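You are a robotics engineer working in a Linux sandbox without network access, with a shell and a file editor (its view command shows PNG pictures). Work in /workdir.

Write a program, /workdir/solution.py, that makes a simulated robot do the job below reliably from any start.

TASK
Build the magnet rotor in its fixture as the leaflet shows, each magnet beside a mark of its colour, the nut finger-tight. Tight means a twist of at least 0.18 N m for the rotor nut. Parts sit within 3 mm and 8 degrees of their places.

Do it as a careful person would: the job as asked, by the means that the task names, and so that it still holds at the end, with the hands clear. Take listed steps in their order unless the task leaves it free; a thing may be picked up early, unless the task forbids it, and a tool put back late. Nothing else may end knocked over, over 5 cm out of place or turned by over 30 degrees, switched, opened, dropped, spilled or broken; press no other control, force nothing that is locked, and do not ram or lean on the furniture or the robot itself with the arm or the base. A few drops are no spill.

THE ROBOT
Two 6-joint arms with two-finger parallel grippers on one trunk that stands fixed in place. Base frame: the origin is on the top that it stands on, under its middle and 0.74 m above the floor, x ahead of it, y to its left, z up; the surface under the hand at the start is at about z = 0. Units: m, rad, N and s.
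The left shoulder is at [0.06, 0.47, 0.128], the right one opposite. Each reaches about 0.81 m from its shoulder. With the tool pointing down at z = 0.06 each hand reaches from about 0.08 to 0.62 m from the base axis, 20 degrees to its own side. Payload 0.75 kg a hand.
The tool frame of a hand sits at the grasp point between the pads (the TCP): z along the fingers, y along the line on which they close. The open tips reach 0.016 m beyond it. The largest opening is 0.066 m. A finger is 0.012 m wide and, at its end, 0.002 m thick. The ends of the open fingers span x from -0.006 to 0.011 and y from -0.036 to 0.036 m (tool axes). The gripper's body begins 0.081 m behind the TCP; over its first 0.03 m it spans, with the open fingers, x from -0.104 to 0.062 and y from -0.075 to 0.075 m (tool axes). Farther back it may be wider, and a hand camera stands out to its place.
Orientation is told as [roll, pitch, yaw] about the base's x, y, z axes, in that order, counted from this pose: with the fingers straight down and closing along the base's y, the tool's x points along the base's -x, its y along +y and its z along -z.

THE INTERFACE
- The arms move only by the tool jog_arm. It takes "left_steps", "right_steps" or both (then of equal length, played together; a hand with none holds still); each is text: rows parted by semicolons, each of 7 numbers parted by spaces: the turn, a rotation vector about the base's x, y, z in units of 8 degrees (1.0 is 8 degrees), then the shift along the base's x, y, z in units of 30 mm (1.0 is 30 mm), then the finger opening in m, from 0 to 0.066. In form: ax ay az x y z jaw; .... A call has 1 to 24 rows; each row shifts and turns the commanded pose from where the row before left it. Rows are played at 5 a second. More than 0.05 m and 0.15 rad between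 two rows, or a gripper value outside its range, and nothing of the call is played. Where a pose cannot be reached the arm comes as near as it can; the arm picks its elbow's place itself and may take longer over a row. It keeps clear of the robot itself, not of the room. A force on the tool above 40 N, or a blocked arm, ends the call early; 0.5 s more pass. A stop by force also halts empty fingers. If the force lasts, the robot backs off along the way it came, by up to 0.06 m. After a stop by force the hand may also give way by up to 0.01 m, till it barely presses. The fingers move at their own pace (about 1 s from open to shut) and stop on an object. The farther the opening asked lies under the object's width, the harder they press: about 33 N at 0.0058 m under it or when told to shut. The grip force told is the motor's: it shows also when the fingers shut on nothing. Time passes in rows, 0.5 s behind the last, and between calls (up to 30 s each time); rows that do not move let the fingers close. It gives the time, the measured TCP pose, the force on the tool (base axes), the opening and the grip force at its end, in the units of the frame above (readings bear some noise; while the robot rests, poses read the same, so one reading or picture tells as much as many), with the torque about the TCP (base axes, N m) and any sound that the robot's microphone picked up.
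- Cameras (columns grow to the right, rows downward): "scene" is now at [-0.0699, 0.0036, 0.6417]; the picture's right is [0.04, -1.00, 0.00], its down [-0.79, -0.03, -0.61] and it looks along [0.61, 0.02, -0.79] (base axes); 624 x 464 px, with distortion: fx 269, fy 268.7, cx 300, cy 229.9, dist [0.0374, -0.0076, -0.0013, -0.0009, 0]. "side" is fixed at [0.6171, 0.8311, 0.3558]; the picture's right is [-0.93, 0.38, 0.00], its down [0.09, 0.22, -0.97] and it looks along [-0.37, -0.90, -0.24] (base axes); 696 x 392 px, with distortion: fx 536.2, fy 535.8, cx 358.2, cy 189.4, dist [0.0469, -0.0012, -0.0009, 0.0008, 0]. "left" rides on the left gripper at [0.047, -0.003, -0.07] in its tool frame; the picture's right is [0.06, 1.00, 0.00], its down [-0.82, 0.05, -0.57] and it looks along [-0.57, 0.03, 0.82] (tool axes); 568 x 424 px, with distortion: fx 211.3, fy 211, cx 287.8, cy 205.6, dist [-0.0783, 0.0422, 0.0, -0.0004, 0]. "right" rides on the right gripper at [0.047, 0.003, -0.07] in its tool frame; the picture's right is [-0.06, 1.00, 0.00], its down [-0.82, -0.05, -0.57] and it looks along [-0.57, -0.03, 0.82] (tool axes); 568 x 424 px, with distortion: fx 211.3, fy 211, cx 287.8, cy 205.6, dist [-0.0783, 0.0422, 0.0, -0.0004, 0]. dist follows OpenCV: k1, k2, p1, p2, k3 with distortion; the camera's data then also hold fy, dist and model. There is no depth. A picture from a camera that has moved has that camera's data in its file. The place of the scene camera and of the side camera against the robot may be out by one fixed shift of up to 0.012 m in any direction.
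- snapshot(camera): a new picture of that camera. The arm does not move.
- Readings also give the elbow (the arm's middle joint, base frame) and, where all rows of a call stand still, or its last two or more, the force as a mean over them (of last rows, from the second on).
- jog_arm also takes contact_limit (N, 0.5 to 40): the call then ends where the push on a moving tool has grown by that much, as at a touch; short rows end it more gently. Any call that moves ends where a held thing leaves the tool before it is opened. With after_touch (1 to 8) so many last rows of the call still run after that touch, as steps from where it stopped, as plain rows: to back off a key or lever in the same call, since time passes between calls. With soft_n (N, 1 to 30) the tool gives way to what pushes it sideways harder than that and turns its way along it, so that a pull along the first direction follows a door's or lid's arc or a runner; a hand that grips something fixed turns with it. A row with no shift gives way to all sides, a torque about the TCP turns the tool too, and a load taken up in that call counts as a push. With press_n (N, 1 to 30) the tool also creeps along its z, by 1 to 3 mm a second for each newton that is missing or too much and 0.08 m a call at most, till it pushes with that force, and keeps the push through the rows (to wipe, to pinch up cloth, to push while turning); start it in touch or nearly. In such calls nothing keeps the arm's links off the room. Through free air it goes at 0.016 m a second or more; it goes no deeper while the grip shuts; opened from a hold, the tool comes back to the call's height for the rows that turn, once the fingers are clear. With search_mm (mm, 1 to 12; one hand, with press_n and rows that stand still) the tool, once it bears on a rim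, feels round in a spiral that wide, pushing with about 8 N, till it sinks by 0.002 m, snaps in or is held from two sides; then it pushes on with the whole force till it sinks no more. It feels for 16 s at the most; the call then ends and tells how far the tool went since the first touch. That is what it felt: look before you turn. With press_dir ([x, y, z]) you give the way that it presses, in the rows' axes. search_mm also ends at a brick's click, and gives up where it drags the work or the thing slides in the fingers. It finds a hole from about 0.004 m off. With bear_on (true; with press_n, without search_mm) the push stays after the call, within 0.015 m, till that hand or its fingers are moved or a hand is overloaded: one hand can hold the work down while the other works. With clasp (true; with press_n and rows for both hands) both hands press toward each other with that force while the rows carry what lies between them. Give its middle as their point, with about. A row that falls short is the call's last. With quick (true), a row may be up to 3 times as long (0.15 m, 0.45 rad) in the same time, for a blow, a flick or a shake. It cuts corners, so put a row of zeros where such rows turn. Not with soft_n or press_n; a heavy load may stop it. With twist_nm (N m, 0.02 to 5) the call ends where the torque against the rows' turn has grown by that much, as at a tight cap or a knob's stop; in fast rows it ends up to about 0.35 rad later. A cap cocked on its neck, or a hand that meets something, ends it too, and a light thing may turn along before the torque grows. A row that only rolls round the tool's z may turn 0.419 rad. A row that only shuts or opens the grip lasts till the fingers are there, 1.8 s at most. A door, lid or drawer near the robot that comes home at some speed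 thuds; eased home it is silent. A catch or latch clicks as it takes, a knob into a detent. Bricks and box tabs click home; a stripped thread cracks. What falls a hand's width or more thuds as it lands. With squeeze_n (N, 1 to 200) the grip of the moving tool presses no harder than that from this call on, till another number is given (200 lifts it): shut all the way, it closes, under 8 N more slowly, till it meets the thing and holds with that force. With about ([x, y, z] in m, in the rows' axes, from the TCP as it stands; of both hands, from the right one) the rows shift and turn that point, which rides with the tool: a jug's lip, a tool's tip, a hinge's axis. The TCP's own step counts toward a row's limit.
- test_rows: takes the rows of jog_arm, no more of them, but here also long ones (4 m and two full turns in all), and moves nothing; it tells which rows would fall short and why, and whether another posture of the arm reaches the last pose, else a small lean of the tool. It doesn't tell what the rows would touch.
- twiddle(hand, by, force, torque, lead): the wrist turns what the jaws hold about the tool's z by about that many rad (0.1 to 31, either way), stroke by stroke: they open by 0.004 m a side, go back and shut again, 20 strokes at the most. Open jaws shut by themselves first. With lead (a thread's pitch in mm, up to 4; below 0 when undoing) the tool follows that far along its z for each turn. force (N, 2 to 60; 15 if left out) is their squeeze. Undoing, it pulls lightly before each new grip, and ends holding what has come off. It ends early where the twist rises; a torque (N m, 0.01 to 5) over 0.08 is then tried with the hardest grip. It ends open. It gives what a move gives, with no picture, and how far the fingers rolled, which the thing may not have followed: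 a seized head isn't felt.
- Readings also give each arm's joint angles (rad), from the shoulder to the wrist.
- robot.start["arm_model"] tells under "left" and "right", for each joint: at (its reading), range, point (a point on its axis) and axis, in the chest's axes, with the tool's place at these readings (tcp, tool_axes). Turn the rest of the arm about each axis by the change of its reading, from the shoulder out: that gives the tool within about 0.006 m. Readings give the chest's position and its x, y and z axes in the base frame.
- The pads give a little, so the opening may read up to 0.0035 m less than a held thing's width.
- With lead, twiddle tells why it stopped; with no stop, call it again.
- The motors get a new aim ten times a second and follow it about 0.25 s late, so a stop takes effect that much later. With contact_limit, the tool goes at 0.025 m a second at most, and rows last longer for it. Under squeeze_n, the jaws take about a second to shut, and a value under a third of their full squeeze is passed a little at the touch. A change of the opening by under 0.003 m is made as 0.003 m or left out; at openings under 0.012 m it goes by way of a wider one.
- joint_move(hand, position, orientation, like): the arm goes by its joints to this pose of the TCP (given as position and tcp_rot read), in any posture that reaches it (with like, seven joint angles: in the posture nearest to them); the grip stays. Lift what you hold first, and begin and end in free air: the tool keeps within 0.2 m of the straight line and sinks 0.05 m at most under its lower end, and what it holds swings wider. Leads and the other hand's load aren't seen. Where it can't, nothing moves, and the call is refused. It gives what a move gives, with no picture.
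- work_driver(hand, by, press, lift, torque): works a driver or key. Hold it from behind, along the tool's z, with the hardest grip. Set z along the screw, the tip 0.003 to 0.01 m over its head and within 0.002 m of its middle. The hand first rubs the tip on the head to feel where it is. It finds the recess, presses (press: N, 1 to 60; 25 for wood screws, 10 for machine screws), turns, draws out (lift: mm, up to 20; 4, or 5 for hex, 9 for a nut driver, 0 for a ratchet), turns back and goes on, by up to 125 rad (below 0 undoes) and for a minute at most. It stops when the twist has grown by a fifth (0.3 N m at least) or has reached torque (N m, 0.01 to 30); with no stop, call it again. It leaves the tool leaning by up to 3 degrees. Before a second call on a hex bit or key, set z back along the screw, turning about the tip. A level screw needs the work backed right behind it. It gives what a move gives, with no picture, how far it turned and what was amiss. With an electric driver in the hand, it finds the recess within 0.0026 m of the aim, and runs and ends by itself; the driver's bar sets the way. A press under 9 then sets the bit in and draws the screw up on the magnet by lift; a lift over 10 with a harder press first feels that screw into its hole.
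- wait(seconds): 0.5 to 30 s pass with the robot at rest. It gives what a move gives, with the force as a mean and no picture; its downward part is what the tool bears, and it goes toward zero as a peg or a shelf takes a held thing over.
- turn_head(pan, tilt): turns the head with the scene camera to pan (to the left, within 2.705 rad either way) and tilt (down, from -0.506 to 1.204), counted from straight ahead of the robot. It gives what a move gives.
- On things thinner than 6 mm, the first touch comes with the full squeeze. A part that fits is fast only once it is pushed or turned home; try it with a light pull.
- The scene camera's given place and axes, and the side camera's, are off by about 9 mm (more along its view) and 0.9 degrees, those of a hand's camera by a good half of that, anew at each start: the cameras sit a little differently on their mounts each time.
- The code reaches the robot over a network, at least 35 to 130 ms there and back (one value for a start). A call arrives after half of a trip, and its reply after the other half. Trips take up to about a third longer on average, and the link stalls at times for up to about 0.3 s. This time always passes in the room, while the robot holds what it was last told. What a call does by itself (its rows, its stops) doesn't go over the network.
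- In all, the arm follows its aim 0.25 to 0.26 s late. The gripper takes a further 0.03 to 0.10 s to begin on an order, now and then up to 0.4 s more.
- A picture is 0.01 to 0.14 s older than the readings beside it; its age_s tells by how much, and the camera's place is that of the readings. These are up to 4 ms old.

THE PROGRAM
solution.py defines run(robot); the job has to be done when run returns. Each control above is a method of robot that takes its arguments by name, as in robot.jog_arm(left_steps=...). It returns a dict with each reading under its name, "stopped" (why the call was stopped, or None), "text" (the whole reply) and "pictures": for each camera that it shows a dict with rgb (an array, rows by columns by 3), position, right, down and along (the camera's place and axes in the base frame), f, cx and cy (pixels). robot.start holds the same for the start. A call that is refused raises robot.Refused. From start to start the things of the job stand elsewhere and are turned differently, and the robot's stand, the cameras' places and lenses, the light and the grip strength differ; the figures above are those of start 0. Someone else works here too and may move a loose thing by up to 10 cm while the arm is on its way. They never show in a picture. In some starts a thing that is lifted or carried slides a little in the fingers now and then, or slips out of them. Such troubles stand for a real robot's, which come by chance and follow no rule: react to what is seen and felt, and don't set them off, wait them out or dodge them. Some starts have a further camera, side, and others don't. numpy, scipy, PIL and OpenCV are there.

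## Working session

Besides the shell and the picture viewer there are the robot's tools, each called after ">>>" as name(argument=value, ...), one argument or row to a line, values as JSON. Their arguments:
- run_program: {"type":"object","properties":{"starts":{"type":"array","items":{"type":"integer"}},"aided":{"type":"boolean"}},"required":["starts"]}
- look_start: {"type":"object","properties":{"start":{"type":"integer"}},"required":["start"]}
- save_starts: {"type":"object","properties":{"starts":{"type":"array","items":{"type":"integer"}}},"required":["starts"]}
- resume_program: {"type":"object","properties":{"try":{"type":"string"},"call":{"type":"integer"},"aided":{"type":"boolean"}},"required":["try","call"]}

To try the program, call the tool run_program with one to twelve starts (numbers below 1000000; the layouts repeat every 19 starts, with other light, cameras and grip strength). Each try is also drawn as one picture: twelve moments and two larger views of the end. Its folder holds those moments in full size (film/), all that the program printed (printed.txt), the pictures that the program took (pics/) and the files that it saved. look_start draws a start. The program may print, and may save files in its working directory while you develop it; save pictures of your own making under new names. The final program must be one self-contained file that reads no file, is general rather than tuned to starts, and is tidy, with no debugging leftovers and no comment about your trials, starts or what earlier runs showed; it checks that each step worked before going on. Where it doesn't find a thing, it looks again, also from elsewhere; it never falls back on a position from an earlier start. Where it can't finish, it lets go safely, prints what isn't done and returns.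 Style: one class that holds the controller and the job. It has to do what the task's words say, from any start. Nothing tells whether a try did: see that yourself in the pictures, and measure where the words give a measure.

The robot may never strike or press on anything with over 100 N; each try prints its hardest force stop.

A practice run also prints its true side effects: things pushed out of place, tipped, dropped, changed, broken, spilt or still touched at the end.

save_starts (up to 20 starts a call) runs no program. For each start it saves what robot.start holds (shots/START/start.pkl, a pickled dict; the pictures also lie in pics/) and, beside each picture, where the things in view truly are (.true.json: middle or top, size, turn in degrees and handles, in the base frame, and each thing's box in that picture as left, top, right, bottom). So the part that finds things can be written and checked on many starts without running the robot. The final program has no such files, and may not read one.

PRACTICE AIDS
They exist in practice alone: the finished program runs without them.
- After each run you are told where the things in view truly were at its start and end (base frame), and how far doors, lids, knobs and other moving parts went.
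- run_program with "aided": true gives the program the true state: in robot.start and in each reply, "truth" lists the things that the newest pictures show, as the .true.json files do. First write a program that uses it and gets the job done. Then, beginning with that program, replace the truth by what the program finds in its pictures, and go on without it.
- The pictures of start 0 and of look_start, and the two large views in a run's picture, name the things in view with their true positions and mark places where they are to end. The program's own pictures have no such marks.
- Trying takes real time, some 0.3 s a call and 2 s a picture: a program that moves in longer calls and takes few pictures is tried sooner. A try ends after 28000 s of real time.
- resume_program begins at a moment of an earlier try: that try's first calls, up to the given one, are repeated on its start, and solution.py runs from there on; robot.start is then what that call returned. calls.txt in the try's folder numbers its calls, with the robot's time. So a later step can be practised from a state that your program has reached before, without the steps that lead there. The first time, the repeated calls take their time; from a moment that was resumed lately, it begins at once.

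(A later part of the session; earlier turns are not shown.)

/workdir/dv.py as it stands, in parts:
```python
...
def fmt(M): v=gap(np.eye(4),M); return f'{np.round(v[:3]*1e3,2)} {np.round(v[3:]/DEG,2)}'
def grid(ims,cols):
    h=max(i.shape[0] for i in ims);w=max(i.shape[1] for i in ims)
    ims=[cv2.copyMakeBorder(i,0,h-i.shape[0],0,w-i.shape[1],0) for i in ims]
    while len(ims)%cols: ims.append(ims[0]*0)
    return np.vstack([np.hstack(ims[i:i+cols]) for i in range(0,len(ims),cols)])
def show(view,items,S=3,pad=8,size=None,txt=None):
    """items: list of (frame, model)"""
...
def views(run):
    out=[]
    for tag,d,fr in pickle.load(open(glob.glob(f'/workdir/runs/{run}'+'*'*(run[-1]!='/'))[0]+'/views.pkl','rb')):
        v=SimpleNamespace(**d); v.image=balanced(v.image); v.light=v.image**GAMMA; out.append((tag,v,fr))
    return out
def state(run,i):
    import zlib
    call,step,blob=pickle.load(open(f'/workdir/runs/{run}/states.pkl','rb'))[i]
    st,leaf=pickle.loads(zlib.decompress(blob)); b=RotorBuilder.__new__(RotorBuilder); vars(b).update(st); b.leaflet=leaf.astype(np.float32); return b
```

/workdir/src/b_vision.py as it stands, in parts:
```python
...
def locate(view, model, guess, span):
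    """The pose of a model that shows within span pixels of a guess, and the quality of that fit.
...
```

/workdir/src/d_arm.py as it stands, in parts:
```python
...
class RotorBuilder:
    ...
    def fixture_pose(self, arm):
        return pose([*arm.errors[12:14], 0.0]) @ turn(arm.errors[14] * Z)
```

```bash
cd /workdir && cat src/c_models.py
```

```text
# ---------------------------------------------------------------- the things of the job
# Each has its origin in the middle of its foot. Keys and keyways point along -x.

PLATE_TOP, BOSS_TOP, COLLAR_TOP, SHAFT_TOP = 0.010, 0.038, 0.047, 0.120
CORE_HEIGHT, RING_HEIGHT, NUT_HEIGHT = 0.040, 0.009, 0.011
MAGNET = np.array([0.018, 0.005, 0.040])
LEAFLET_LEAN = 29 * DEG
SLOT_RADIUS, TRAY_TOP, POCKET, STAND_TOP, TIPS = 0.021, 0.006, 0.016, 0.045, 0.0157


def plate_edges(eye, half_x, half_y, rim):
    sides = []
    for k, (out, along) in enumerate([(half_x, half_y), (half_y, half_x)] * 2):
        height = 0.001 if eye @ bearing(k * np.pi / 2) > out else rim
        side = line((out, -along, height), (out, along, height), 18, TO_TABLE, 0.08)
        sides.append(moved(turn(k * np.pi / 2 * Z), side))
    return np.vstack(sides)


def base_edges(eye):
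    return np.vstack([plate_edges(eye, 0.05, 0.06, 0.0086),
                      oblong(-0.0429, -0.033, 0.0279, PLATE_TOP, (3, 16), FROM_YELLOW)])


def fixture_edges(eye):
    top = BOSS_TOP - 0.0003
    flat = line((0.022, -0.0125, top), (0.022, 0.0125, top), 8, TO_DARK)
    return np.vstack([base_edges(eye), arc(0.00713, top, 16, TO_BRIGHT, -2.4, 2.4),
                      oblong(-0.0217, -0.0118, 0.0017, top, (4, 1), FROM_YELLOW, 0.25)]
                     + [moved(turn(k * np.pi / 3 * Z), flat) for k in range(6)])


def rim_edges(eye, radius, height, step=FROM_BRASS):
    """The upper rim of a brass disc, but for the stretch where its side shows."""
    skip = np.arccos(min(radius / max(norm(eye[:2]), 1e-6), 1.0))
    return arc(radius, height, 44, step, heading(eye) + skip, heading(eye) + 2 * np.pi - skip)


def pilot_edges(eye):
    near = heading(eye)
    return np.vstack([arc(0.00454, SHAFT_TOP, 14, ANY), arc(0.00605, 0.1185, 8, ANY, near - 1.2, near + 1.2),
                      flanks(eye, 0.00605, 0.110, 0.118, 4, ANY)])


def shaft_edges(eye):
    near, rim = heading(eye), rim_edges(eye, 0.028, COLLAR_TOP)
    return np.vstack([rim[rim[:, :3] @ bearing(near) > -0.026], pilot_edges(eye),
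                      arc(0.0278, COLLAR_TOP, 8, ANY, near - 0.7, near + 0.7),
                      flanks(eye, 0.00705, 0.096, 0.107, 5, ANY)])


def key_turn(sightings):
    """The turn of the shaft at which pictures show the dark end of its key, and whether they do show it.

    If not, the turn is that of the side which they face least."""
    angles = np.arange(0, 360, 2) * DEG
    heights = np.array([[79.5, 81, 82.5], [71.5, 73, 74.5], [86.5, 87.5, 88.5]]) * MM
    points = -0.008 * np.c_[np.cos(angles), np.sin(angles), 0 * angles] + heights[..., None, None] * Z
    darkness, facing, nearness = np.zeros((3, len(angles)))
    for view, shaft in sightings:
        aside = wrap(angles - heading(-apply(inverse(shaft), view.pose[:3, 3])))
        end, below, above = np.log(sample(view.image, project(view, apply(shaft, points)))[..., 0] + 10).mean(1)
        weight = np.maximum(1 - np.abs(aside) / (55 * DEG), 0)
        darkness += weight * (0.4 * below + 0.6 * above - end)
        facing += weight
        nearness += np.cos(aside)
    darkness = darkness / (facing + 0.15)
    darkness = sum(np.roll(darkness, step) * (9 - abs(step)) for step in range(-8, 9)) / 81
    best = darkness.argmax()
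    shown = darkness[best] > 0.13 and facing[best] > 0.35
    return angles[best if shown else nearness.argmin()], shown


def slot_colour(slot):
    return "red" if slot % 2 else "blue"


def core_rims(eye):
    return np.vstack([arc(0.029, CORE_HEIGHT, 48, ANY), arc(0.0083, CORE_HEIGHT, 16, TO_BRIGHT),
                      arc(0.0186, CORE_HEIGHT, 24, TO_DARK), arc(0.0243, CORE_HEIGHT, 24, TO_BRIGHT)])


def core_edges(eye, filled=()):
    parts = [arc(0.029, CORE_HEIGHT, 48, ANY), arc(0.00815, CORE_HEIGHT, 16, TO_BRIGHT, -2.4, 2.4)]
    for slot in range(6):
        mark = oblong(0.0126, 0.0169, 0.0046, CORE_HEIGHT, (2, 3), FROM_COLOUR[slot_colour(slot)], 0.25)
        mouth = oblong(0.0182, 0.0238, 0.0093, CORE_HEIGHT, (3, 7), TO_BRIGHT)
        parts.append(moved(turn(slot * np.pi / 3 * Z), mark if slot in filled else np.vstack([mark, mouth])))
    return np.vstack(parts)


def keyway_edges(eye):
    return np.vstack([line((-0.0082, y, CORE_HEIGHT), (-0.0109, y, CORE_HEIGHT), 4, TO_BRIGHT if y > 0 else TO_DARK)
                      for y in (0.0027, -0.0027)]
                     + [line((-0.0109, 0.0027, CORE_HEIGHT), (-0.0109, -0.0027, CORE_HEIGHT), 6, TO_BRIGHT),
                        arc(0.00815, CORE_HEIGHT, 6, TO_DARK, np.pi - 0.25, np.pi + 0.25)])


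def ring_edges(eye, step=FROM_BRASS):
    near = heading(eye)
    return np.vstack([rim_edges(eye, 0.028, RING_HEIGHT, step), arc(0.0084, RING_HEIGHT, 16, ANY),
                      arc(0.0278, RING_HEIGHT, 8, ANY, near - 0.7, near + 0.7)])


def nut_edges(eye):
    far = heading(-eye)
    return np.vstack([arc(0.01144, NUT_HEIGHT, 36, ANY), arc(0.00844, NUT_HEIGHT, 12, ANY, far - 1.9, far + 1.9),
                      arc(0.00703, 0.0095, 24, ANY), arc(0.00703, 0.0016, 8, ANY, far - 0.8, far + 0.8)])


def hexagon_turn(view, nut):
    """The least turn that puts the nut's corners, which show grey beside its top, on its x axis."""
    rings = np.array([arc(radius, 0.0104, 72, ANY)[:, :3] for radius in (0.0124, 0.0128)])
    pixels = project(view, apply(nut, rings))
    red, green, blue = np.moveaxis(np.log(sample(view.image, pixels) + 10), -1, 0)
    grey, seen = red + blue - 2 * green + 0.15 * green, in_sight(view, pixels)
    return np.angle(np.sum(seen * (grey - np.median(grey)) * np.exp(6j * np.arctan2(rings[..., 1], rings[..., 0])))) / 6


def magnet_edges(eye, colour, covered=0.0):
    """The outline of a magnet with rounded edges, above the height to which a pocket covers it."""
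    rounding, middle = 0.0007, MAGNET * Z / 2
    inner, sides = MAGNET / 2 - rounding, [np.zeros((0, 9))]
    for along, size in zip(np.eye(3), MAGNET):
        for signs in ((1, 1), (1, -1), (-1, 1), (-1, -1)):
            quadrant = signs[0] * np.roll(along, 1) + signs[1] * np.roll(along, 2)
            for way in (along, -along):
                normal = np.cross(way, eye - middle - quadrant * inner)
                if (normal * quadrant >= 0).all():
                    spot = middle + quadrant * inner + rounding * normal / norm(normal)
                    sides.append(line(spot - way * inner, spot + way * inner, 5 + int(size / 0.004),
                                      FROM_COLOUR[colour], 0.08))
    edges = np.vstack(sides)
    return edges[edges[:, 2] >= covered]


def tint(rgb, colour):
    """How strongly pixels have a magnet's colour: above 0.3 on magnets, below 0.2 on all else but the marks."""
    red, green, blue = np.moveaxis(np.log(rgb + 10), -1, 0)
    return red - np.maximum(green, blue) if colour == "red" else blue - np.maximum(green, red)


def slid_magnet(view, magnet, colour):
    """Where a magnet has slid and swivelled to between the fingers, and how well the picture bears that out.

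    The hand's camera sees it edge on: its foot, then a bright side, then a dull top."""
    eye = apply(inverse(magnet), view.pose[:3, 3])
    near = np.sign(eye[0])

    def angle(x, z):
        return np.arctan2(near * (eye[0] - x), eye[2] - z)

    def shows(step):
        return np.tanh(3 * maximum_filter1d(step, 11))

    x, z = (np.interp(np.arange(0, 3, 0.005), range(4), way) * MM
            for way in (near * np.array([32, 9, 9, -28]), [0, 0, 40, 40]))
    steps = np.arange(angle(x[0], z[0]), angle(x[-1], z[-1]), 0.001)
    x, z = (np.interp(steps, angle(x, z), way) for way in (x, z))
    path = np.array([np.c_[x, np.full(len(x), y), z] for y in (-MM, 0, MM)])
    rgb = sample(view.image, project(view, apply(magnet, path))).mean(0)
    strength, light = tint(rgb, colour), np.log(rgb.max(1) + 10)
    no_side, no_top = np.cumsum(strength < np.array([[0.15], [-0.02]]), 1) / 20
    gain, dimming = np.roll(strength, -6) - np.roll(strength, 6), np.roll(light, 6) - np.roll(light, -6)

    shift, drop, tilt = np.meshgrid(np.arange(-5, 5.1, 0.5) * MM, np.arange(-9, 9.1, 0.5) * MM, np.arange(-45, 46) * DEG)
    corners = [(shift + across * np.cos(tilt) + up * np.sin(tilt), 0.035 - drop + up * np.cos(tilt) - across * np.sin(tilt))
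               for across, up in MM * np.array([(8.7 * near, -34.7), (8.7 * near, 4.7), (-8.7 * near, 4.7)])]
    foot, crease, end = (np.clip((angle(*corner) - steps[0]) * 1000, 9, len(steps) - 9).astype(int) for corner in corners)
    foot = np.minimum(foot, crease)
    scores = (shows(gain)[foot - 7] + shows(dimming)[crease + 6] + shows(-gain)[end - 4]
              - np.abs(no_side[crease - 4] - no_side[foot + 4]) - np.abs(no_top[end - 8] - no_top[crease]))
    change = norm(np.stack([shift / 0.002, drop / 0.005, tilt / 0.3], -1))
    best = np.unravel_index((scores - 0.25 * change).argmax(), scores.shape)
    return magnet @ pose([shift[best], 0, 0.035 - drop[best]]) @ turn(tilt[best] * Y) @ pose(-0.035 * Z), scores[best] / 3


def magnet_height(view, seat, colour):
    """How far a magnet stands out of its slot, or None where the slot shows no such magnet."""
    heights = np.arange(0, 0.05, 0.002)
    ends = MM * np.array([[(end + x, y, 40) for x in (-1, 0, 1) for y in (-1, 0, 1)] for end in (-6, 6)])
    rgb = sample(view.image, project(view, apply(seat, ends + heights[:, None, None, None] * Z)))
    shown = tint(np.median(rgb, 2), colour).min(1) > 0.22
    return heights[shown.argmin()] - 0.008 if shown[0] else None


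def shows_magnet(view, magnet, colour):
    pixels = project(view, apply(magnet, MM * np.array([[(x, 0, z) for x in (-5, 0, 5) for z in (26, 31, 36)]])))
    return np.median(tint(sample(view.image, pixels), colour)) > 0.22


def slid_part(view, tool, held, name):
    """Where a round part has slid and swivelled to between the fingers, and the quality of that fit."""
    model = partial(ring_edges, step=ANY) if name == "ring" else PARTS[name].edges
    doubt = [0.004] * 3 + [0.05] * 3
    if name in ("ring", "nut"):
        held = pose(held[:3, 3] * [1, 0, 1]) @ turn(np.arctan2(held[0, 2], held[2, 2]) * Y)
        doubt = [0.004, 0.0001, 0.004, 0.002, 0.05, 0.002]
    seen, quality = fit(view, model, tool @ held, doubt, (5, 3, 2, 1.5))
    for tilt in np.radians([0, 3, -3, 7, -7, 12, -12, 18, -18, 26, -26] * int(quality < 0.7)):
        guess = slide(view, model, tool @ pose(0.01 * Z) @ turn(tilt * Y) @ pose(-0.01 * Z) @ held, 25)
        other, merit = fit(view, model, guess, doubt, (8, 5, 3, 2, 1.5))
        if merit > quality + 0.06:
            seen, quality = other, merit
    return seen, quality


def fit_on_shaft(view, rotor, name):
    """The pose of a round part at whatever height it sits on the rotor's axis, or None where it does not show."""
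    item, keyed = PARTS[name], name in ("shaft", "core")
    if name != "shaft":
        view = hide(view, apply(rotor, drum(0.006, 0.126, 0.13)))
    doubt = [0.0005, 0.0005, 0.002] + ([0.025, 0.025, 0.04] if keyed else [0.01] * 3)
    seen, quality = max((fit(view, item.edges, rotor @ pose(height * Z), doubt, (6,) * keyed + (3, 2, 1.5))
                         for height in item.seat + np.arange(0, item.mouth + 0.002, 0.002)), key=lambda result: result[1])

    def face(*radii):
        points = np.array([arc(radius, item.height, 36, ANY)[:, :3] for radius in radii])
        return sample(view.image, project(view, apply(seen, points)))

    if name == "nut":
        red, _, blue = np.log(face(0.01)[0].T + 10)
        steel = np.percentile(red - blue, 75) < 0.19
        return seen @ turn(hexagon_turn(view, seen) * Z) if quality > 0.36 and steel else None
    if name == "ring" and np.mean(tint(face(0.014, 0.018, 0.022), "blue") > 0.22) > 0.03:
        return None
    return seen if quality > (0.6 if name == "core" else 0.45) else None


def tray_edges(eye):
    return plate_edges(eye, 0.0475, 0.066, 0.005)


def rotor_edges(eye, built, spared=()):
    """The fixture and the round outlines of the parts that are built in, as far as these or others do not hide them."""
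    edges = fixture_edges(eye)
    if "shaft" in built:
        edges = np.vstack([edges, moved(pose(PLATE_TOP * Z), pilot_edges(eye))])
    if "ring" in built:
        edges = np.vstack([edges, rim_edges(eye, 0.028, PARTS["ring"].seat + RING_HEIGHT)])
    elif "core" in built:
        edges = np.vstack([edges, arc(0.029, PARTS["core"].seat + CORE_HEIGHT, 48, ANY)])
    for name in {*built, *spared} - set(COLOURS):
        for solid in PARTS[name].solids:
            for height in PARTS[name].seat + np.linspace(solid[0, 2], solid[-1, 2], 5):
                share = (height - edges[:, 2:3]) / (eye[2] - edges[:, 2:3])
                crossing = norm(edges[:, :2] + share * (eye[:2] - edges[:, :2]))
                edges = edges[(share[:, 0] < 0.03) | (crossing > norm(solid[0, :2]) + 0.001) | (edges[:, 2] > 0.104)]
    return edges


def finger_edges(opening):
    """Outline of the finger ends, in the tool's frame, as the hand's camera sees it."""
    sides = []
    for side in (1, -1):
        corners = MM * np.array([[12.8, 10.4, -5], [8.75, 1.5, 15.6], [8.75, -0.2, 15.6],
                                 [-1.3, -0.2, 15.7], [-14.4, 3.5, -20]])
        corners = (corners + opening / 2 * Y) * [1, side, 1]
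        for first, count in ((0, 14), (2, 8), (3, 14)):
            sides.append(line(*corners[first:first + 2][::side], count, TO_BRIGHT))
    return np.vstack(sides)


def finger_solids(opening):
    """Corner points of the two fingers, in the tool's frame."""
    layers = [(-1.3, 8.8, 0, 2, 15.7), (-8, 12.5, 1.7, 10.4, -5), (-22, 18, 5, 22, -50)]
    corners = MM * np.array([(x, y, z) for *xs, inner, outer, z in layers for x in xs for y in (inner, outer)])
    return [(corners + opening / 2 * Y) * [1, side, 1] for side in (1, -1)]


def drum(radius, low, high):
    return np.vstack([arc(radius, height, 16, ANY)[:, :3] for height in (low, high)])


def slab(x0, x1, half, height):
    xs, ys = np.linspace(x0, x1, 2 + int((x1 - x0) / 0.015)), np.linspace(-half, half, 2 + int(half / 0.0075))
    return np.array([(x, y, height) for x in xs for y in ys])


def hand_points(opening):
    """Points on the outside of a hand, in the tool's frame."""
    fingers = [(15.7, -2, 9, 2), (5, -7, 11, 6), (-5, -12, 13, 11), (-28, -17, 17, 17), (-50, -22, 22, 22)]
    body = [(-62, -30, 30, 80), (-62, 30, 68, 28), (-78, -110, -30, 34), (-111, -110, 68, 45), (-170, -55, 55, 50)]
    return np.vstack([slab(x0 * MM, x1 * MM, opening / 2 + out * MM, z * MM) for z, x0, x1, out in fingers]
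                     + [slab(x0 * MM, x1 * MM, half * MM, z * MM) for z, x0, x1, half in body])


def part(edges, solids, grips, turns, **sizes):
    """grips: the hand's yaws on it. turns: its yaws that fit the rotor. tips: where the finger ends hold it.
    seat: height of its foot in the rotor. mouth, enough, stop: how far over the seat it starts to fit, may be
    let go, and is let go at the latest. aim: how closely it must meet the mouth. doubts: how well a picture tells
    its height and tilt."""
    return SimpleNamespace(edges=edges, solids=solids, height=max(solid[:, 2].max() for solid in solids),
                           radius=max(norm(solid[:, :2]).max() for solid in solids),
                           grips=np.array(grips) * DEG, turns=np.array(turns) * DEG, **sizes)


COLOURS = ("red", "blue")
ALL_ROUND = range(-160, 181, 20)
PARTS = {
    "shaft": part(shaft_edges, [drum(0.028, 0.041, 0.048), drum(0.011, 0, SHAFT_TOP)],
                  ALL_ROUND, [0], width=0.016, tips=0.070,
                  seat=0.010, mouth=0.028, enough=0.006, stop=-0.002, aim=0.0006, doubts=(0.003, 0.3 * DEG)),
    "core": part(core_edges, [drum(0.029, 0, CORE_HEIGHT)], ALL_ROUND, [0], width=0.058, tips=0.020,
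                 seat=0.058, mouth=0.072, enough=0.006, stop=-0.002, aim=0.0015, doubts=(0.0005, 0.2 * DEG)),
    "ring": part(ring_edges, [drum(0.028, 0, RING_HEIGHT)], ALL_ROUND, ALL_ROUND, width=0.056, tips=0.002,
                 seat=0.098, mouth=0.032, enough=0.008, stop=-0.002, aim=0.0015, doubts=(0.003, 1.5 * DEG)),
    "nut": part(nut_edges, [drum(0.014, 0, NUT_HEIGHT)], range(-165, 181, 15), ALL_ROUND, width=0.024, tips=0.002,
                seat=0.107, mouth=0.023, enough=0.015, stop=0.008, aim=0.001, doubts=(0.005, 4 * DEG)),
    **{colour: part(partial(magnet_edges, colour=colour),
                    [np.array(list(product((-0.5, 0.5), (-0.5, 0.5), (0, 1)))) * MAGNET], [0, 180], [0, 180],
                    width=0.005, tips=0.031, seat=0.058, mouth=0.040, enough=0.0285, stop=0.024,
                    aim=0.0006, doubts=(0.01, 4 * DEG)) for colour in COLOURS},
}
HOME = 0.0052  # how far over its seat a picture may put a part that is home
TIGHT = 0.28  # N m as read, which includes the wrist's own friction
KEY_PLAY = 5 * DEG  # to either side, as the wrist reads it
STEPS = ([("shaft", None), ("core", None)] + [(slot_colour(slot), slot) for slot in (1, 3, 5, 0, 2, 4)]
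         + [("ring", None), ("nut", None)])


def tray_pockets(colour):
    return [np.array([0.026 if colour == "blue" else -0.026, y, TRAY_TOP]) for y in (0.044, 0.0, -0.044)]


def in_slot(slot):
    """A magnet's pose in the core."""
    return np.eye(4) if slot is None else turn(slot * np.pi / 3 * Z) @ pose(SLOT_RADIUS * X) @ turn(np.pi / 2 * Z)


def approach_opening(item):
    return min(item.width + 0.018, OPEN)


def release_opening(width):
    """Beside a magnet in the core there is little room for the fingers."""
    return min(width + (0.006 if width < 0.01 else 0.018), OPEN)


def grip_pose(item, yaw, lean):
    """The tool's pose on a part, with the middle of the finger ends near the part's axis."""
    return tool_pose((item.tips + 0.005 * abs(np.sin(lean))) * Z, yaw, lean) @ pose([-0.002, 0, -TIPS])
```

```bash
cd /workdir && cat src/d_arm.py; cat dv.py; cat runs/039_start54/printed.txt | tail -30
```

```text
# ---------------------------------------------------------------- arm kinematics

REAL_JOINTS = [0, 1, 3, 4, 5, 6]
LAST_JOINT = np.eye(6)[5]
LEAST_ELBOW, LEAST_AIM = 0.52, 0.42  # the arm is straight at an elbow angle of 0.19
FRICTION = np.array([0.002, 0.012, 0.006, 0.003, 0.004, 0.002])
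PLAY = np.array([0.2, 0.3, 0.3, 1.5, 1.5, 1.0]) * DEG
OPEN, HOVER = 0.066, 0.165
LEVEL, ON_AXIS, IN_PLACE = [2, 3, 4], [0, 1, 2, 3, 4], [0, 1, 2, 3, 4, 5]  # which of x, y, z and the turns are known


def to_chain(model, chest):
    """An arm's joints. The arms are mirror images: sense times the last joint's angle grows clockwise from above."""
    axes = np.array(model["axis"])[REAL_JOINTS]
    return SimpleNamespace(axes=axes / norm(axes)[:, None], sense=np.sign(axes[0, 2]),
                           points=np.array(model["point"])[REAL_JOINTS] + chest,
                           zero=np.array(model["at"])[REAL_JOINTS], limits=np.array(model["range"])[REAL_JOINTS],
                           tool=pose(np.add(model["tcp"], chest),
                                     Rotation.from_matrix(np.transpose(model["tool_axes"])).as_matrix()))


def forward(chain, joints):
    """The tool's pose, and how it shifts and turns with each joint."""
    frame, axes, points = np.eye(4), [], []
    for axis, point, angle in zip(chain.axes, chain.points, joints - chain.zero):
        axes.append(frame[:3, :3] @ axis)
        points.append(apply(frame, point))
        frame = frame @ pose(point) @ turn(angle * axis) @ pose(-point)
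    frame = frame @ chain.tool
    return frame, np.c_[np.cross(axes, frame[:3, 3] - points), axes].T


def solve(chain, goal, seed=None):
    """Joint angles for a pose of the tool, or None where there are none."""
    if seed is None:
        waist = heading(goal[:3, 3] - chain.points[1])
        seed = [chain.sense * waist, 0.4, 1.3, 0.0, 1.2, chain.sense * wrap(waist - heading(goal[:3, 1]) + np.pi / 2)]
    joints = np.array(seed, float)
    for _ in range(30):
        frame, slopes = forward(chain, joints)
        miss = gap(frame, goal)
        if np.abs(miss).max() < 2e-6:
            return joints
        step = np.linalg.solve(slopes.T @ slopes + 1e-7 * np.eye(6), slopes.T @ miss)
        joints += step * min(1.0, 0.4 / np.abs(step).max())
    return None


def within_reach(chain, joints):
    return (joints is not None and joints[2] > LEAST_ELBOW
            and (joints > chain.limits[:, 0] + 0.1).all() and (joints < chain.limits[:, 1] - 0.1).all())


class Trouble(Exception):
    """A step did not work out."""


# ---------------------------------------------------------------- controller and job

class RotorBuilder:
    """Drives the two arms by sight and builds the rotor with them."""

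    def __init__(self, robot):
        self.robot = robot
        self.arms = [self.new_arm(side) for side in ("right", "left")]
        self.note(robot.start)
        for arm in self.arms:
            arm.aim = arm.joints.copy()
            arm.lens = inverse(arm.read) @ to_view(robot.start["pictures"][arm.side]).pose
        self.places, self.yaws, self.wrong, self.leaflet, self.view = {}, {}, [], None, None
        self.pockets = {colour: tray_pockets(colour) for colour in COLOURS}
        self.mounted, self.slots, self.post = [], [], None
        self.mishap, self.misled, self.tight = False, False, False

    def new_arm(self, side):
        """A joint rests where its aim, less its sag and the lead that friction takes up, puts it.

        errors: offsets of the six joints, the camera's mounting error, and the fixture's x, y and yaw."""
        start = self.robot.start
        doubt = np.r_[np.array([1, 1.5, 1.5, 2, 2, 2]) * DEG, [0.0004] * 3, [0.5 * DEG] * 3, 0.02, 0.02, 2 * DEG]
        return SimpleNamespace(side=side, chain=to_chain(start["arm_model"][side], start["chest position"]),
                               jaw=OPEN, load=None, knows_fixture=False, adrift=False, barred=[], sag=np.zeros(6),
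                               lead=np.zeros(6), mount=np.eye(4), errors=np.zeros(15), doubt=np.diag(doubt ** 2))

    # ------------------------------------------------------------ moving

    def note(self, reply):
        for arm in self.arms:
            axes = Rotation.from_euler("xyz", reply[arm.side + "_tcp_rot"]).as_matrix() @ DOWN
            arm.joints = np.array(reply[arm.side + "_joint angles"])[REAL_JOINTS]
            arm.width, arm.force = reply[arm.side + "_width"], np.array(reply[arm.side + "_wrist_force"])
            arm.twist = reply[arm.side + "_moment"][2]
            self.note_pose(arm, pose(reply[arm.side + "_position"], axes))
        return reply

    def note_pose(self, arm, read):
        joints = solve(arm.chain, read, arm.joints)
        arm.read, arm.joints = read, arm.joints if joints is None else joints

    def tool(self, arm):
        """Where the tool truly is, as far as its camera has shown."""
        return forward(arm.chain, arm.joints + arm.errors[:6])[0]

    def play(self, arm, aims, **options):
        """Takes the commanded pose through a list of joint aims."""
        rows, last = [], forward(arm.chain, arm.aim)[0]
        aims = np.array(aims)
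        aims[:, 2] = np.maximum(aims[:, 2], LEAST_AIM)
        for aim in aims:
            following = forward(arm.chain, aim)[0]
            step, last = gap(last, following), following
            count = int(max(norm(step[:3]) / 0.046, norm(step[3:]) / 0.145)) + 1
            units = np.r_[step[3:] / (8 * DEG), step[:3] / 0.03] / count
            rows += [" ".join(f"{value:.4f}" for value in (*units, arm.jaw))] * count
        arm.aim = aims[-1]
        for first in range(0, len(rows), 24):
            reply = self.note(self.robot.jog_arm(**{arm.side + "_steps": ";".join(rows[first:first + 24])}, **options))
            why = reply["stopped"]
            if not why and "out of reach" in reply["text"]:
                why = "it came too near the robot's body"
                arm.barred.append(self.tool(arm))
            if why:
                arm.aim, arm.sag, arm.lead, arm.adrift = arm.joints.copy(), np.zeros(6), np.zeros(6), True
                if "left the tool" in why:
                    arm.load = None
                raise Trouble(f"the {arm.side} arm was stopped: {why}")

    def renew_aim(self, arm):
        """A stop shifts the commanded pose by an unknown amount. This sets it to the aim again."""
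        aim, arm.adrift = forward(arm.chain, arm.aim)[0], False
        angles = Rotation.from_matrix(aim[:3, :3] @ DOWN).as_euler("xyz")
        self.note(self.robot.joint_move(hand=arm.side, position=aim[:3, 3].tolist(), orientation=angles.tolist(),
                                        like=np.insert(arm.aim, 2, 0.0).tolist()))

    def track(self, arm, joints, goal, pace):
        """True joint angles along a straight line to a goal."""
        last, origin, track = solve(arm.chain, goal), forward(arm.chain, joints)[0][:3, 3], [joints]
        if last is None:
            raise Trouble(f"the {arm.side} arm cannot reach {np.round(goal[:3, 3], 3)}")
        count = int(max(norm(goal[:3, 3] - origin) / pace, np.abs(last - joints).max() / 0.13)) + 1
        for share in np.arange(1, count + 1) / count:
            seed = joints + share * (last - joints)
            frame = pose(origin + share * (goal[:3, 3] - origin), forward(arm.chain, seed)[0][:3, :3])
            solved = solve(arm.chain, frame, seed)
            track.append(seed if solved is None else solved)
        return np.array(track)

    def glide(self, arm, goal, pace=0.03, free=True):
        """Moves along a straight line, leading each joint by its friction. Free moves teach the sag.

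        A stretched arm with a load bends slowly, since its friction then reads as a hard push."""
        track, aims = self.track(arm, arm.joints + arm.errors[:6], goal, pace) - arm.errors[:6], []
        for step, joints in zip(np.diff(track, axis=0), track[1:]):
            arm.lead = arm.lead + (np.sign(step) * FRICTION - arm.lead) * np.minimum(np.abs(step) / 0.003, 1)
            count = 1 + int(bool(arm.load) * (step[1] < 0) * max(step[2], 0) / max(0.015, 0.15 * (joints[2] - 0.7)))
            aims += [joints - step * rest / count + arm.sag + arm.lead for rest in reversed(range(count))]
        self.play(arm, aims + aims[-1:] * (1 + (pace > 0.01)))
        travel = norm((track[-1] - track[0])[:3])
        arm.doubt[:6, :6] += np.eye(6) * (0.006 * norm(track[-1] - track[0])) ** 2
        if free:
            arm.sag = np.clip(arm.sag + (0.9 if travel > 0.1 else 0.6) * (track[-1] - arm.joints), -0.1, 0.1)

    def settle(self, arm, goal, held, within=0.002, pace=0.01):
        """Brings a thing at some pose in the hand to rest near a goal."""
        for _ in range(4):
            miss = gap(self.tool(arm) @ held, goal)
            if norm(miss[:3] * [1, 1, 0.6]) < within and norm(miss[3:]) < 8 * within:
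                return
            self.glide(arm, goal @ inverse(held), pace)

    def nudge(self, arm, held, *moves):
        """Takes the aim through small shifts and turns of a thing at some pose in the hand."""
        aim = forward(arm.chain, arm.aim)[0]
        pivot = pose((aim @ held)[:3, 3])
        aims = [solve(arm.chain, pivot @ twist(move) @ inverse(pivot) @ aim, arm.aim) for move in moves]
        if any(joints is None for joints in aims):
            raise Trouble(f"the {arm.side} arm is at the end of its reach")
        self.play(arm, aims + aims[-1:])

    def sink(self, arm, seat, held, end=0.0, step=0.0018, gain=0.5, force=5.0, rolls=()):
        """Comes down over a seat in short steps, correcting the way after each, to the height end or until
        it presses with some force. There it tries rolls to and fro. Returns how far the thing is from the seat."""
        miss, owed, rolls = gap(self.tool(arm) @ held, seat), 0.0, list(rolls)
        free = max(arm.force[2], 2.0)
        while -miss[2] > end + 0.0005:
            down = min(step if owed < step else 0.0018, 0.0008 - miss[2] - end)
            if owed < 0.002 or (owed < 0.014 and arm.force[2] < free + force):
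                self.nudge(arm, held, np.r_[gain * miss[:2], -down, 0, 0, gain * miss[5] * (abs(miss[5]) > 0.008)])
            elif rolls and -miss[2] > end + 0.0045:
                down, roll = 0.0, rolls.pop(0)
                self.nudge(arm, held, *([0, 0, 0, 0, 0, roll * np.sin(phase)] for phase in np.arange(1, 17) * np.pi / 8))
            else:
                break
            before, miss = miss, gap(self.tool(arm) @ held, seat)
            sunk = miss[2] - before[2]
            owed = max(owed + down - sunk, 0.0) * (0.6 if sunk > 0.0008 else 1.0)
        return -miss[:3]

    def ease(self, arm):
        """Takes the downward push off, so that the hand stays where it is when the fingers open."""
        self.nudge(arm, np.eye(4), [0, 0, np.clip((arm.force[2] - 1) / 1100, 0.002, 0.014), 0, 0, 0])

    def roll(self, arm, angle, **options):
        """Turns the hand clockwise by its last joint alone. Returns whether it got there without a stop."""
        shares = np.linspace(0, 1, int(abs(angle) / 0.14) + 2)[1:]
        try:
            self.play(arm, [arm.aim + share * angle * arm.chain.sense * LAST_JOINT for share in (*shares, 1.0)], **options)
        except Trouble:
            return False
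        return True

    def grip(self, arm, opening, **options):
        arm.jaw = opening
        self.play(arm, [arm.aim] * 3, **options)

    # ------------------------------------------------------------ seeing

    def snap(self, arm):
        view = to_view(self.robot.snapshot(camera=arm.side)["pictures"][arm.side])
        self.note_pose(arm, view.pose @ inverse(arm.lens))
        return view

    def calibrate_camera(self, arm):
        """Finds how the hand's camera sits on its mount from where the open fingers show."""
        def model(eye):
            return finger_edges(arm.width)

        for least in (0.7, 0.65, 0.6, 0.5):
            view = self.snap(arm)
            sight = arm.read[:3, 3] - view.pose[:3, 3]
            guesses = [slide(view, model, pose(share * sight) @ arm.read, 32) for share in (-0.12, -0.06, 0, 0.06, 0.12)]
            seen, quality = max((fit(view, model, guess, [0.01] * 3 + [0.008] * 3, (5, 3, 2, 1.5)) for guess in guesses),
                                key=lambda result: result[1])
            if quality > least:
                arm.mount = inverse(seen) @ arm.read
                return
            self.roll(arm, -0.6 * arm.chain.sense * np.sign(arm.joints[5]))
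        raise Trouble(f"the {arm.side} camera does not show the fingers clearly")

    def camera_pose(self, arm):
        return self.tool(arm) @ twist(arm.errors[6:12]) @ arm.mount @ arm.lens

    def look(self, arm):
        """A picture from the hand, with the camera's true place and the fingers marked as covering."""
        view = self.snap(arm)
        view.pose = self.camera_pose(arm)
        return hide(view, *(apply(self.tool(arm), finger) for finger in finger_solids(arm.width)))

    def learn_errors(self, arm, view, seen, level=0.0, doubts=(0.0005, 0.2 * DEG), known=LEVEL):
        """Corrects the arm's errors by a thing that stands upright at a given level, or is even a landmark.

        A great surprise is put down to play in the joints. Returns the thing's pose after the correction."""
        tool, slopes = forward(arm.chain, arm.joints + arm.errors[:6])
        slopes = np.c_[slopes, np.kron(np.eye(2), tool[:3, :3]), -np.eye(6)[:, [0, 1, 5]]]
        slopes[:3, :12] += np.cross(slopes[3:, :12].T, seen[:3, 3] - tool[:3, 3]).T
        expected = upright(pose(seen[:3, 3] * [1, 1, 0], seen[:3, :3])) if known == LEVEL else self.fixture_pose(arm)
        miss, slopes = gap(seen, pose(level * Z) @ expected)[known], slopes[known]
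        noise = np.diag(np.repeat(doubts, 3)[known] ** 2)
        if miss @ np.linalg.solve(slopes @ arm.doubt @ slopes.T + noise, miss) > 4 * len(known):
            arm.doubt += np.diag(np.r_[PLAY, np.zeros(6), [0.003 * (known != LEVEL)] * 2, 0.0] ** 2)
        gain = arm.doubt @ slopes.T @ np.linalg.inv(slopes @ arm.doubt @ slopes.T + noise)
        arm.errors += gain @ miss
        arm.doubt -= gain @ slopes @ arm.doubt
        before, view.pose = view.pose, self.camera_pose(arm)
        return view.pose @ inverse(before) @ seen

    def fixture_pose(self, arm):
        return pose([*arm.errors[12:14], 0.0]) @ turn(arm.errors[14] * Z)
# dev helpers on top of the program's sources
import glob,pickle
exec(compile(''.join(open(_f).read() for _f in sorted(glob.glob('/workdir/src/[a-z]_*.py'))),'src','exec'))
np.set_printoptions(suppress=True,linewidth=200)
def load(run): return pickle.load(open(f'/workdir/runs/{run}/log.pkl','rb'))
def fmt(M): v=gap(np.eye(4),M); return f'{np.round(v[:3]*1e3,2)} {np.round(v[3:]/DEG,2)}'
def grid(ims,cols):
    h=max(i.shape[0] for i in ims);w=max(i.shape[1] for i in ims)
    ims=[cv2.copyMakeBorder(i,0,h-i.shape[0],0,w-i.shape[1],0) for i in ims]
    while len(ims)%cols: ims.append(ims[0]*0)
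    return np.vstack([np.hstack(ims[i:i+cols]) for i in range(0,len(ims),cols)])
def show(view,items,S=3,pad=8,size=None,txt=None):
    """items: list of (frame, model)"""
    im=cv2.resize(view.image[...,::-1].clip(0,255).astype(np.uint8),None,fx=S,fy=S,interpolation=cv2.INTER_CUBIC); U=[]
    for k,(fr,model) in enumerate(items):
        E=model(apply(inverse(fr),view.pose[:3,3])); u=project(view,apply(fr,E[:,:3])); ok=in_sight(view,u); U.append(u[ok] if ok.any() else u)
        for p in u[ok]: cv2.circle(im,tuple(np.round(((p+.5)*S-.5)*16).astype(int)),14,[(255,0,255),(255,255,0),(0,255,255)][k%3],-1,cv2.LINE_AA,4)
    if pad is not None:
        U=np.vstack(U); lo=(np.clip(U.min(0)-pad,0,400)*S).astype(int); hi=(np.maximum(U.max(0)+pad,lo/S+20)*S).astype(int); im=im[lo[1]:hi[1],lo[0]:hi[0]]
    if size: im=cv2.resize(im,None,fx=size/max(im.shape[:2]),fy=size/max(im.shape[:2]),interpolation=cv2.INTER_AREA)
    im=np.ascontiguousarray(im)
    if txt: cv2.putText(im,txt,(2,13),0,.45,(255,255,255),1)
    return im
def bundle(views,model,par,free,reaches=(3,2,1.5,1.5),doubt=None):
    """views: [view,frame]; model(par,eye)"""
    n0=len(free)
    for reach in reaches:
        obs=[]
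        for v,fr in views:
            eye=apply(inverse(fr),v.pose[:3,3]); obs.append((eye,*trace(v,fr,model(par,eye),reach)))
        def f(j,xp,xv):
            p=dict(par); p.update({k:par[k]+xp[i] for i,k in enumerate(free)}); eye,q,n,ok,_=obs[j]
            return ((project(views[j][0],apply(views[j][1]@twist(xv),model(p,eye)[ok,:3]))-q[ok])*n[ok]).sum(1)
        x=np.zeros(n0+6*len(views)); Js=[]
        for j in range(len(views)):
            r=f(j,x[:n0],np.zeros(6)); Js.append((r,np.array([(f(j,u[:n0]*1e-6,u[n0:]*1e-6)-r)/1e-6 for u in np.eye(n0+6)]).T,np.r_[np.arange(n0),n0+6*j+np.arange(6)]))
        for it in range(8):
            H=np.diag(np.r_[np.full(n0,1e3),np.tile(np.array(doubt if doubt is not None else [1]*6,float)**-2,len(views))]); g=H@x; R=[]
            for r,J,ix in Js:
                r=r+J@x[ix]; w=1/(1+(r/(reach/4))**2); H[np.ix_(ix,ix)]+=J.T@(J*w[:,None]); g[ix]+=J.T@(w*r); R.append(r)
            x-=np.linalg.solve(H,g)
        for i,k in enumerate(free): par[k]+=x[i]
        for j,v in enumerate(views): v[1]=v[1]@twist(x[n0+6*j:][:6])
    print('med',np.median(np.abs(np.concatenate(R))).round(3),{k:round(float(par[k])*1e3,2) for k in par})
def rectify(view,frame,half,res):
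    g=[np.arange(-h,h+res/2,res) for h in half]; A,B=np.meshgrid(-g[0],-g[1],indexing='ij')
    return np.ascontiguousarray(sample(view.image,project(view,apply(frame,np.stack([A,B,0*A],-1))))[...,::-1].clip(0,255).astype(np.uint8))
def plot(series,title='',size=(420,230)):
    w,h=size; im=np.full((h,w,3),255,np.uint8); S=[np.asarray(s,float) for s in series]
    lo=min(s.min() for s in S); hi=max(s.max() for s in S)+1e-9
    st=10**np.floor(np.log10((hi-lo)/2)); st*=[1,2,5][int((hi-lo)/st>6)+int((hi-lo)/st>12)]
    Yp=lambda v:(h-8-(v-lo)/(hi-lo)*(h-24))
    for g in np.arange(np.ceil(lo/st)*st,hi,st): cv2.line(im,(0,int(Yp(g))),(w,int(Yp(g))),(220,220,220)); cv2.putText(im,f'{g:.3g}',(0,int(Yp(g))),0,.35,(0,0,0))
    for s,c in zip(S,[(0,0,0),(0,0,255),(255,0,0),(0,160,0)]):
        p=np.c_[30+np.arange(len(s))*(w-34)/max(len(s)-1,1),Yp(s)].astype(np.int32); cv2.polylines(im,[p],False,c)
        for q in p: cv2.circle(im,tuple(q),2,c,-1)
    cv2.putText(im,title,(40,12),0,.45,(0,0,0)); return im
def views(run):
    out=[]
    for tag,d,fr in pickle.load(open(glob.glob(f'/workdir/runs/{run}'+'*'*(run[-1]!='/'))[0]+'/views.pkl','rb')):
        v=SimpleNamespace(**d); v.image=balanced(v.image); v.light=v.image**GAMMA; out.append((tag,v,fr))
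    return out
def state(run,i):
    import zlib
    call,step,blob=pickle.load(open(f'/workdir/runs/{run}/states.pkl','rb'))[i]
    st,leaf=pickle.loads(zlib.decompress(blob)); b=RotorBuilder.__new__(RotorBuilder); vars(b).update(st); b.leaflet=leaf.astype(np.float32); return b
Trouble: the right hand does not see the fixture
Trouble: the right hand does not see the fixture
Trouble: the right hand does not see the fixture
Trouble: the right hand does not see the fixture
Trouble: the right hand does not see the fixture
Trouble: the right hand does not see the fixture
Trouble: the right hand does not see the fixture
Trouble: the right hand does not see the fixture
Trouble: the right hand does not see the fixture
Trouble: the right hand does not see the fixture
Trouble: the right hand does not see the fixture
Trouble: the right hand does not see the fixture
Not done: fitting the shaft, core, red magnet, red magnet, red magnet, blue magnet, blue magnet, blue magnet, ring, nut.
```

View /workdir/runs/039_start54/pics/007_scene.png

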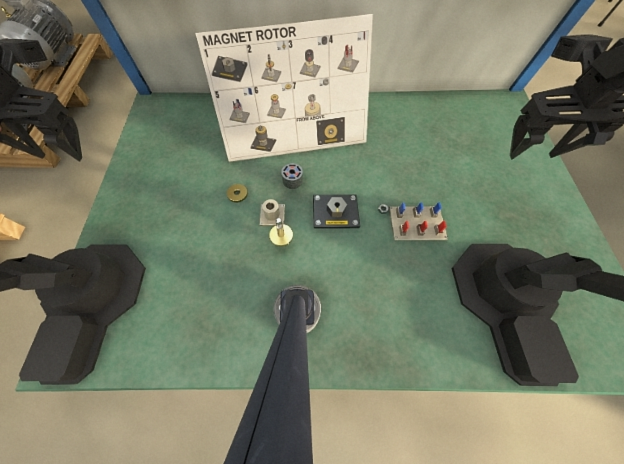

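View /workdir/runs/039_start54/pics/014_right.png

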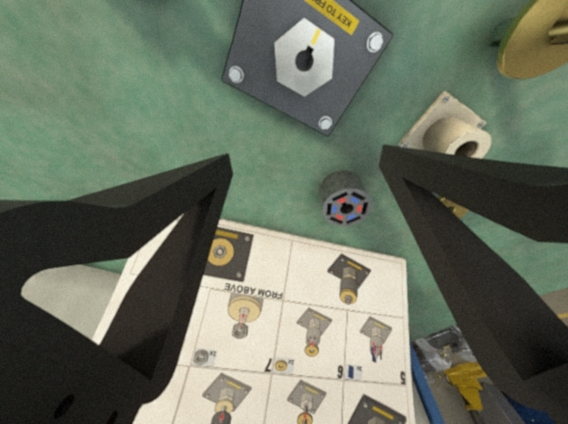

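```bash
cd /workdir && cat > t40.py <<'E'
from dv import *
V=views('039_start54')
ims=[]
for i in (0,1):
    tag,v,fr=V[i]
    print(tag, fmt(fr[0]) if fr[0] is not None else None, np.round(fr[1],3), fmt(fr[2]), fmt(v.pose))
    b=state('039_start54',1)
    g=b.fixture_pose(b.arms[0]); print('guess',fmt(g))
    seen,q=locate(v,fixture_edges,g,55); print(q,fmt(seen))
    ims.append(show(v,[(seen,fixture_edges),(g,fixture_edges)],S=2,pad=None))
cv2.imwrite('v/a.png',grid(ims[:1],1))
E
python t40.py; cat runs/039_start54/pics/014_right.json; sed -n 1,20p runs/039_start54/calls.txt | cut -c1-300; cat d6.py
```

```text
rotor_edges0() [ 244.96 -110.41    9.45] [-1.49 14.94  0.97] [1.014 0.281 1.406 0.002 1.449 0.506] [292.17 -96.81 165.3 ] [-45.04 174.04   0.48] [ 259.05 -121.22  236.01] [ 83.15 131.65  42.29]
guess [292. -98.   0.] [0. 0. 0.]
0.6691729323308271 [ 244.98 -110.43    9.46] [-1.5  14.92  1.05]
rotor_edges0() [ 244.77 -110.72    9.33] [-2.12 15.28  0.2 ] [1.013 0.281 1.407 0.002 1.448 0.506] [292.13 -96.98 164.86] [-45.03 174.09   0.43] [ 259.05 -121.32  235.61] [ 83.16 131.66  42.21]
guess [292. -98.   0.] [0. 0. 0.]
0.6296296296296297 [ 244.84 -109.92    8.57] [-0.85 15.09  0.87]
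{"position": [0.2489, -0.118, 0.2357], "right": [-0.4312, 0.9023, 0.0041], "down": [0.7362, 0.3492, 0.5796], "along": [0.5215, 0.253, -0.8149], "f": 211.3, "cx": 287.8, "cy": 205.6, "fy": 211.0, "dist": [-0.0783, 0.0422, 0.0, -0.0004, 0], "model": "radial", "age_s": 0.049}1 2.0 s jog_arm
2 2.1 s snapshot
3 4.7 s jog_arm
4 4.7 s snapshot
5 6.2 s turn_head
6 6.3 s snapshot
7 7.6 s turn_head
8 7.7 s snapshot
9 11.5 s jog_arm
10 13.3 s jog_arm
11 15.3 s jog_arm
12 15.4 s snapshot
13 17.0 s snapshot
14 21.7 s jog_arm
15 24.7 s jog_arm
16 26.5 s jog_arm
17 27.9 s jog_arm
18 29.0 s turn_head
19 29.0 s snapshot
20 32.8 s jog_arm
def run(robot):
    b=start_dev(robot)
    if 'inject' in globals(): inject(b)
    if 'STATE' in globals():
        global STEPS
        n=len(b.mounted); full=STEPS; b.get_ready=lambda:True; adv=b.advance
        b.advance=lambda name,slot: True if full.index((name,slot))<n else adv(name,slot)
    try: b.build()
    except Exception: P(traceback.format_exc()[-900:]); print('FAILED',traceback.format_exc()[-200:])
    finally: dump()
```

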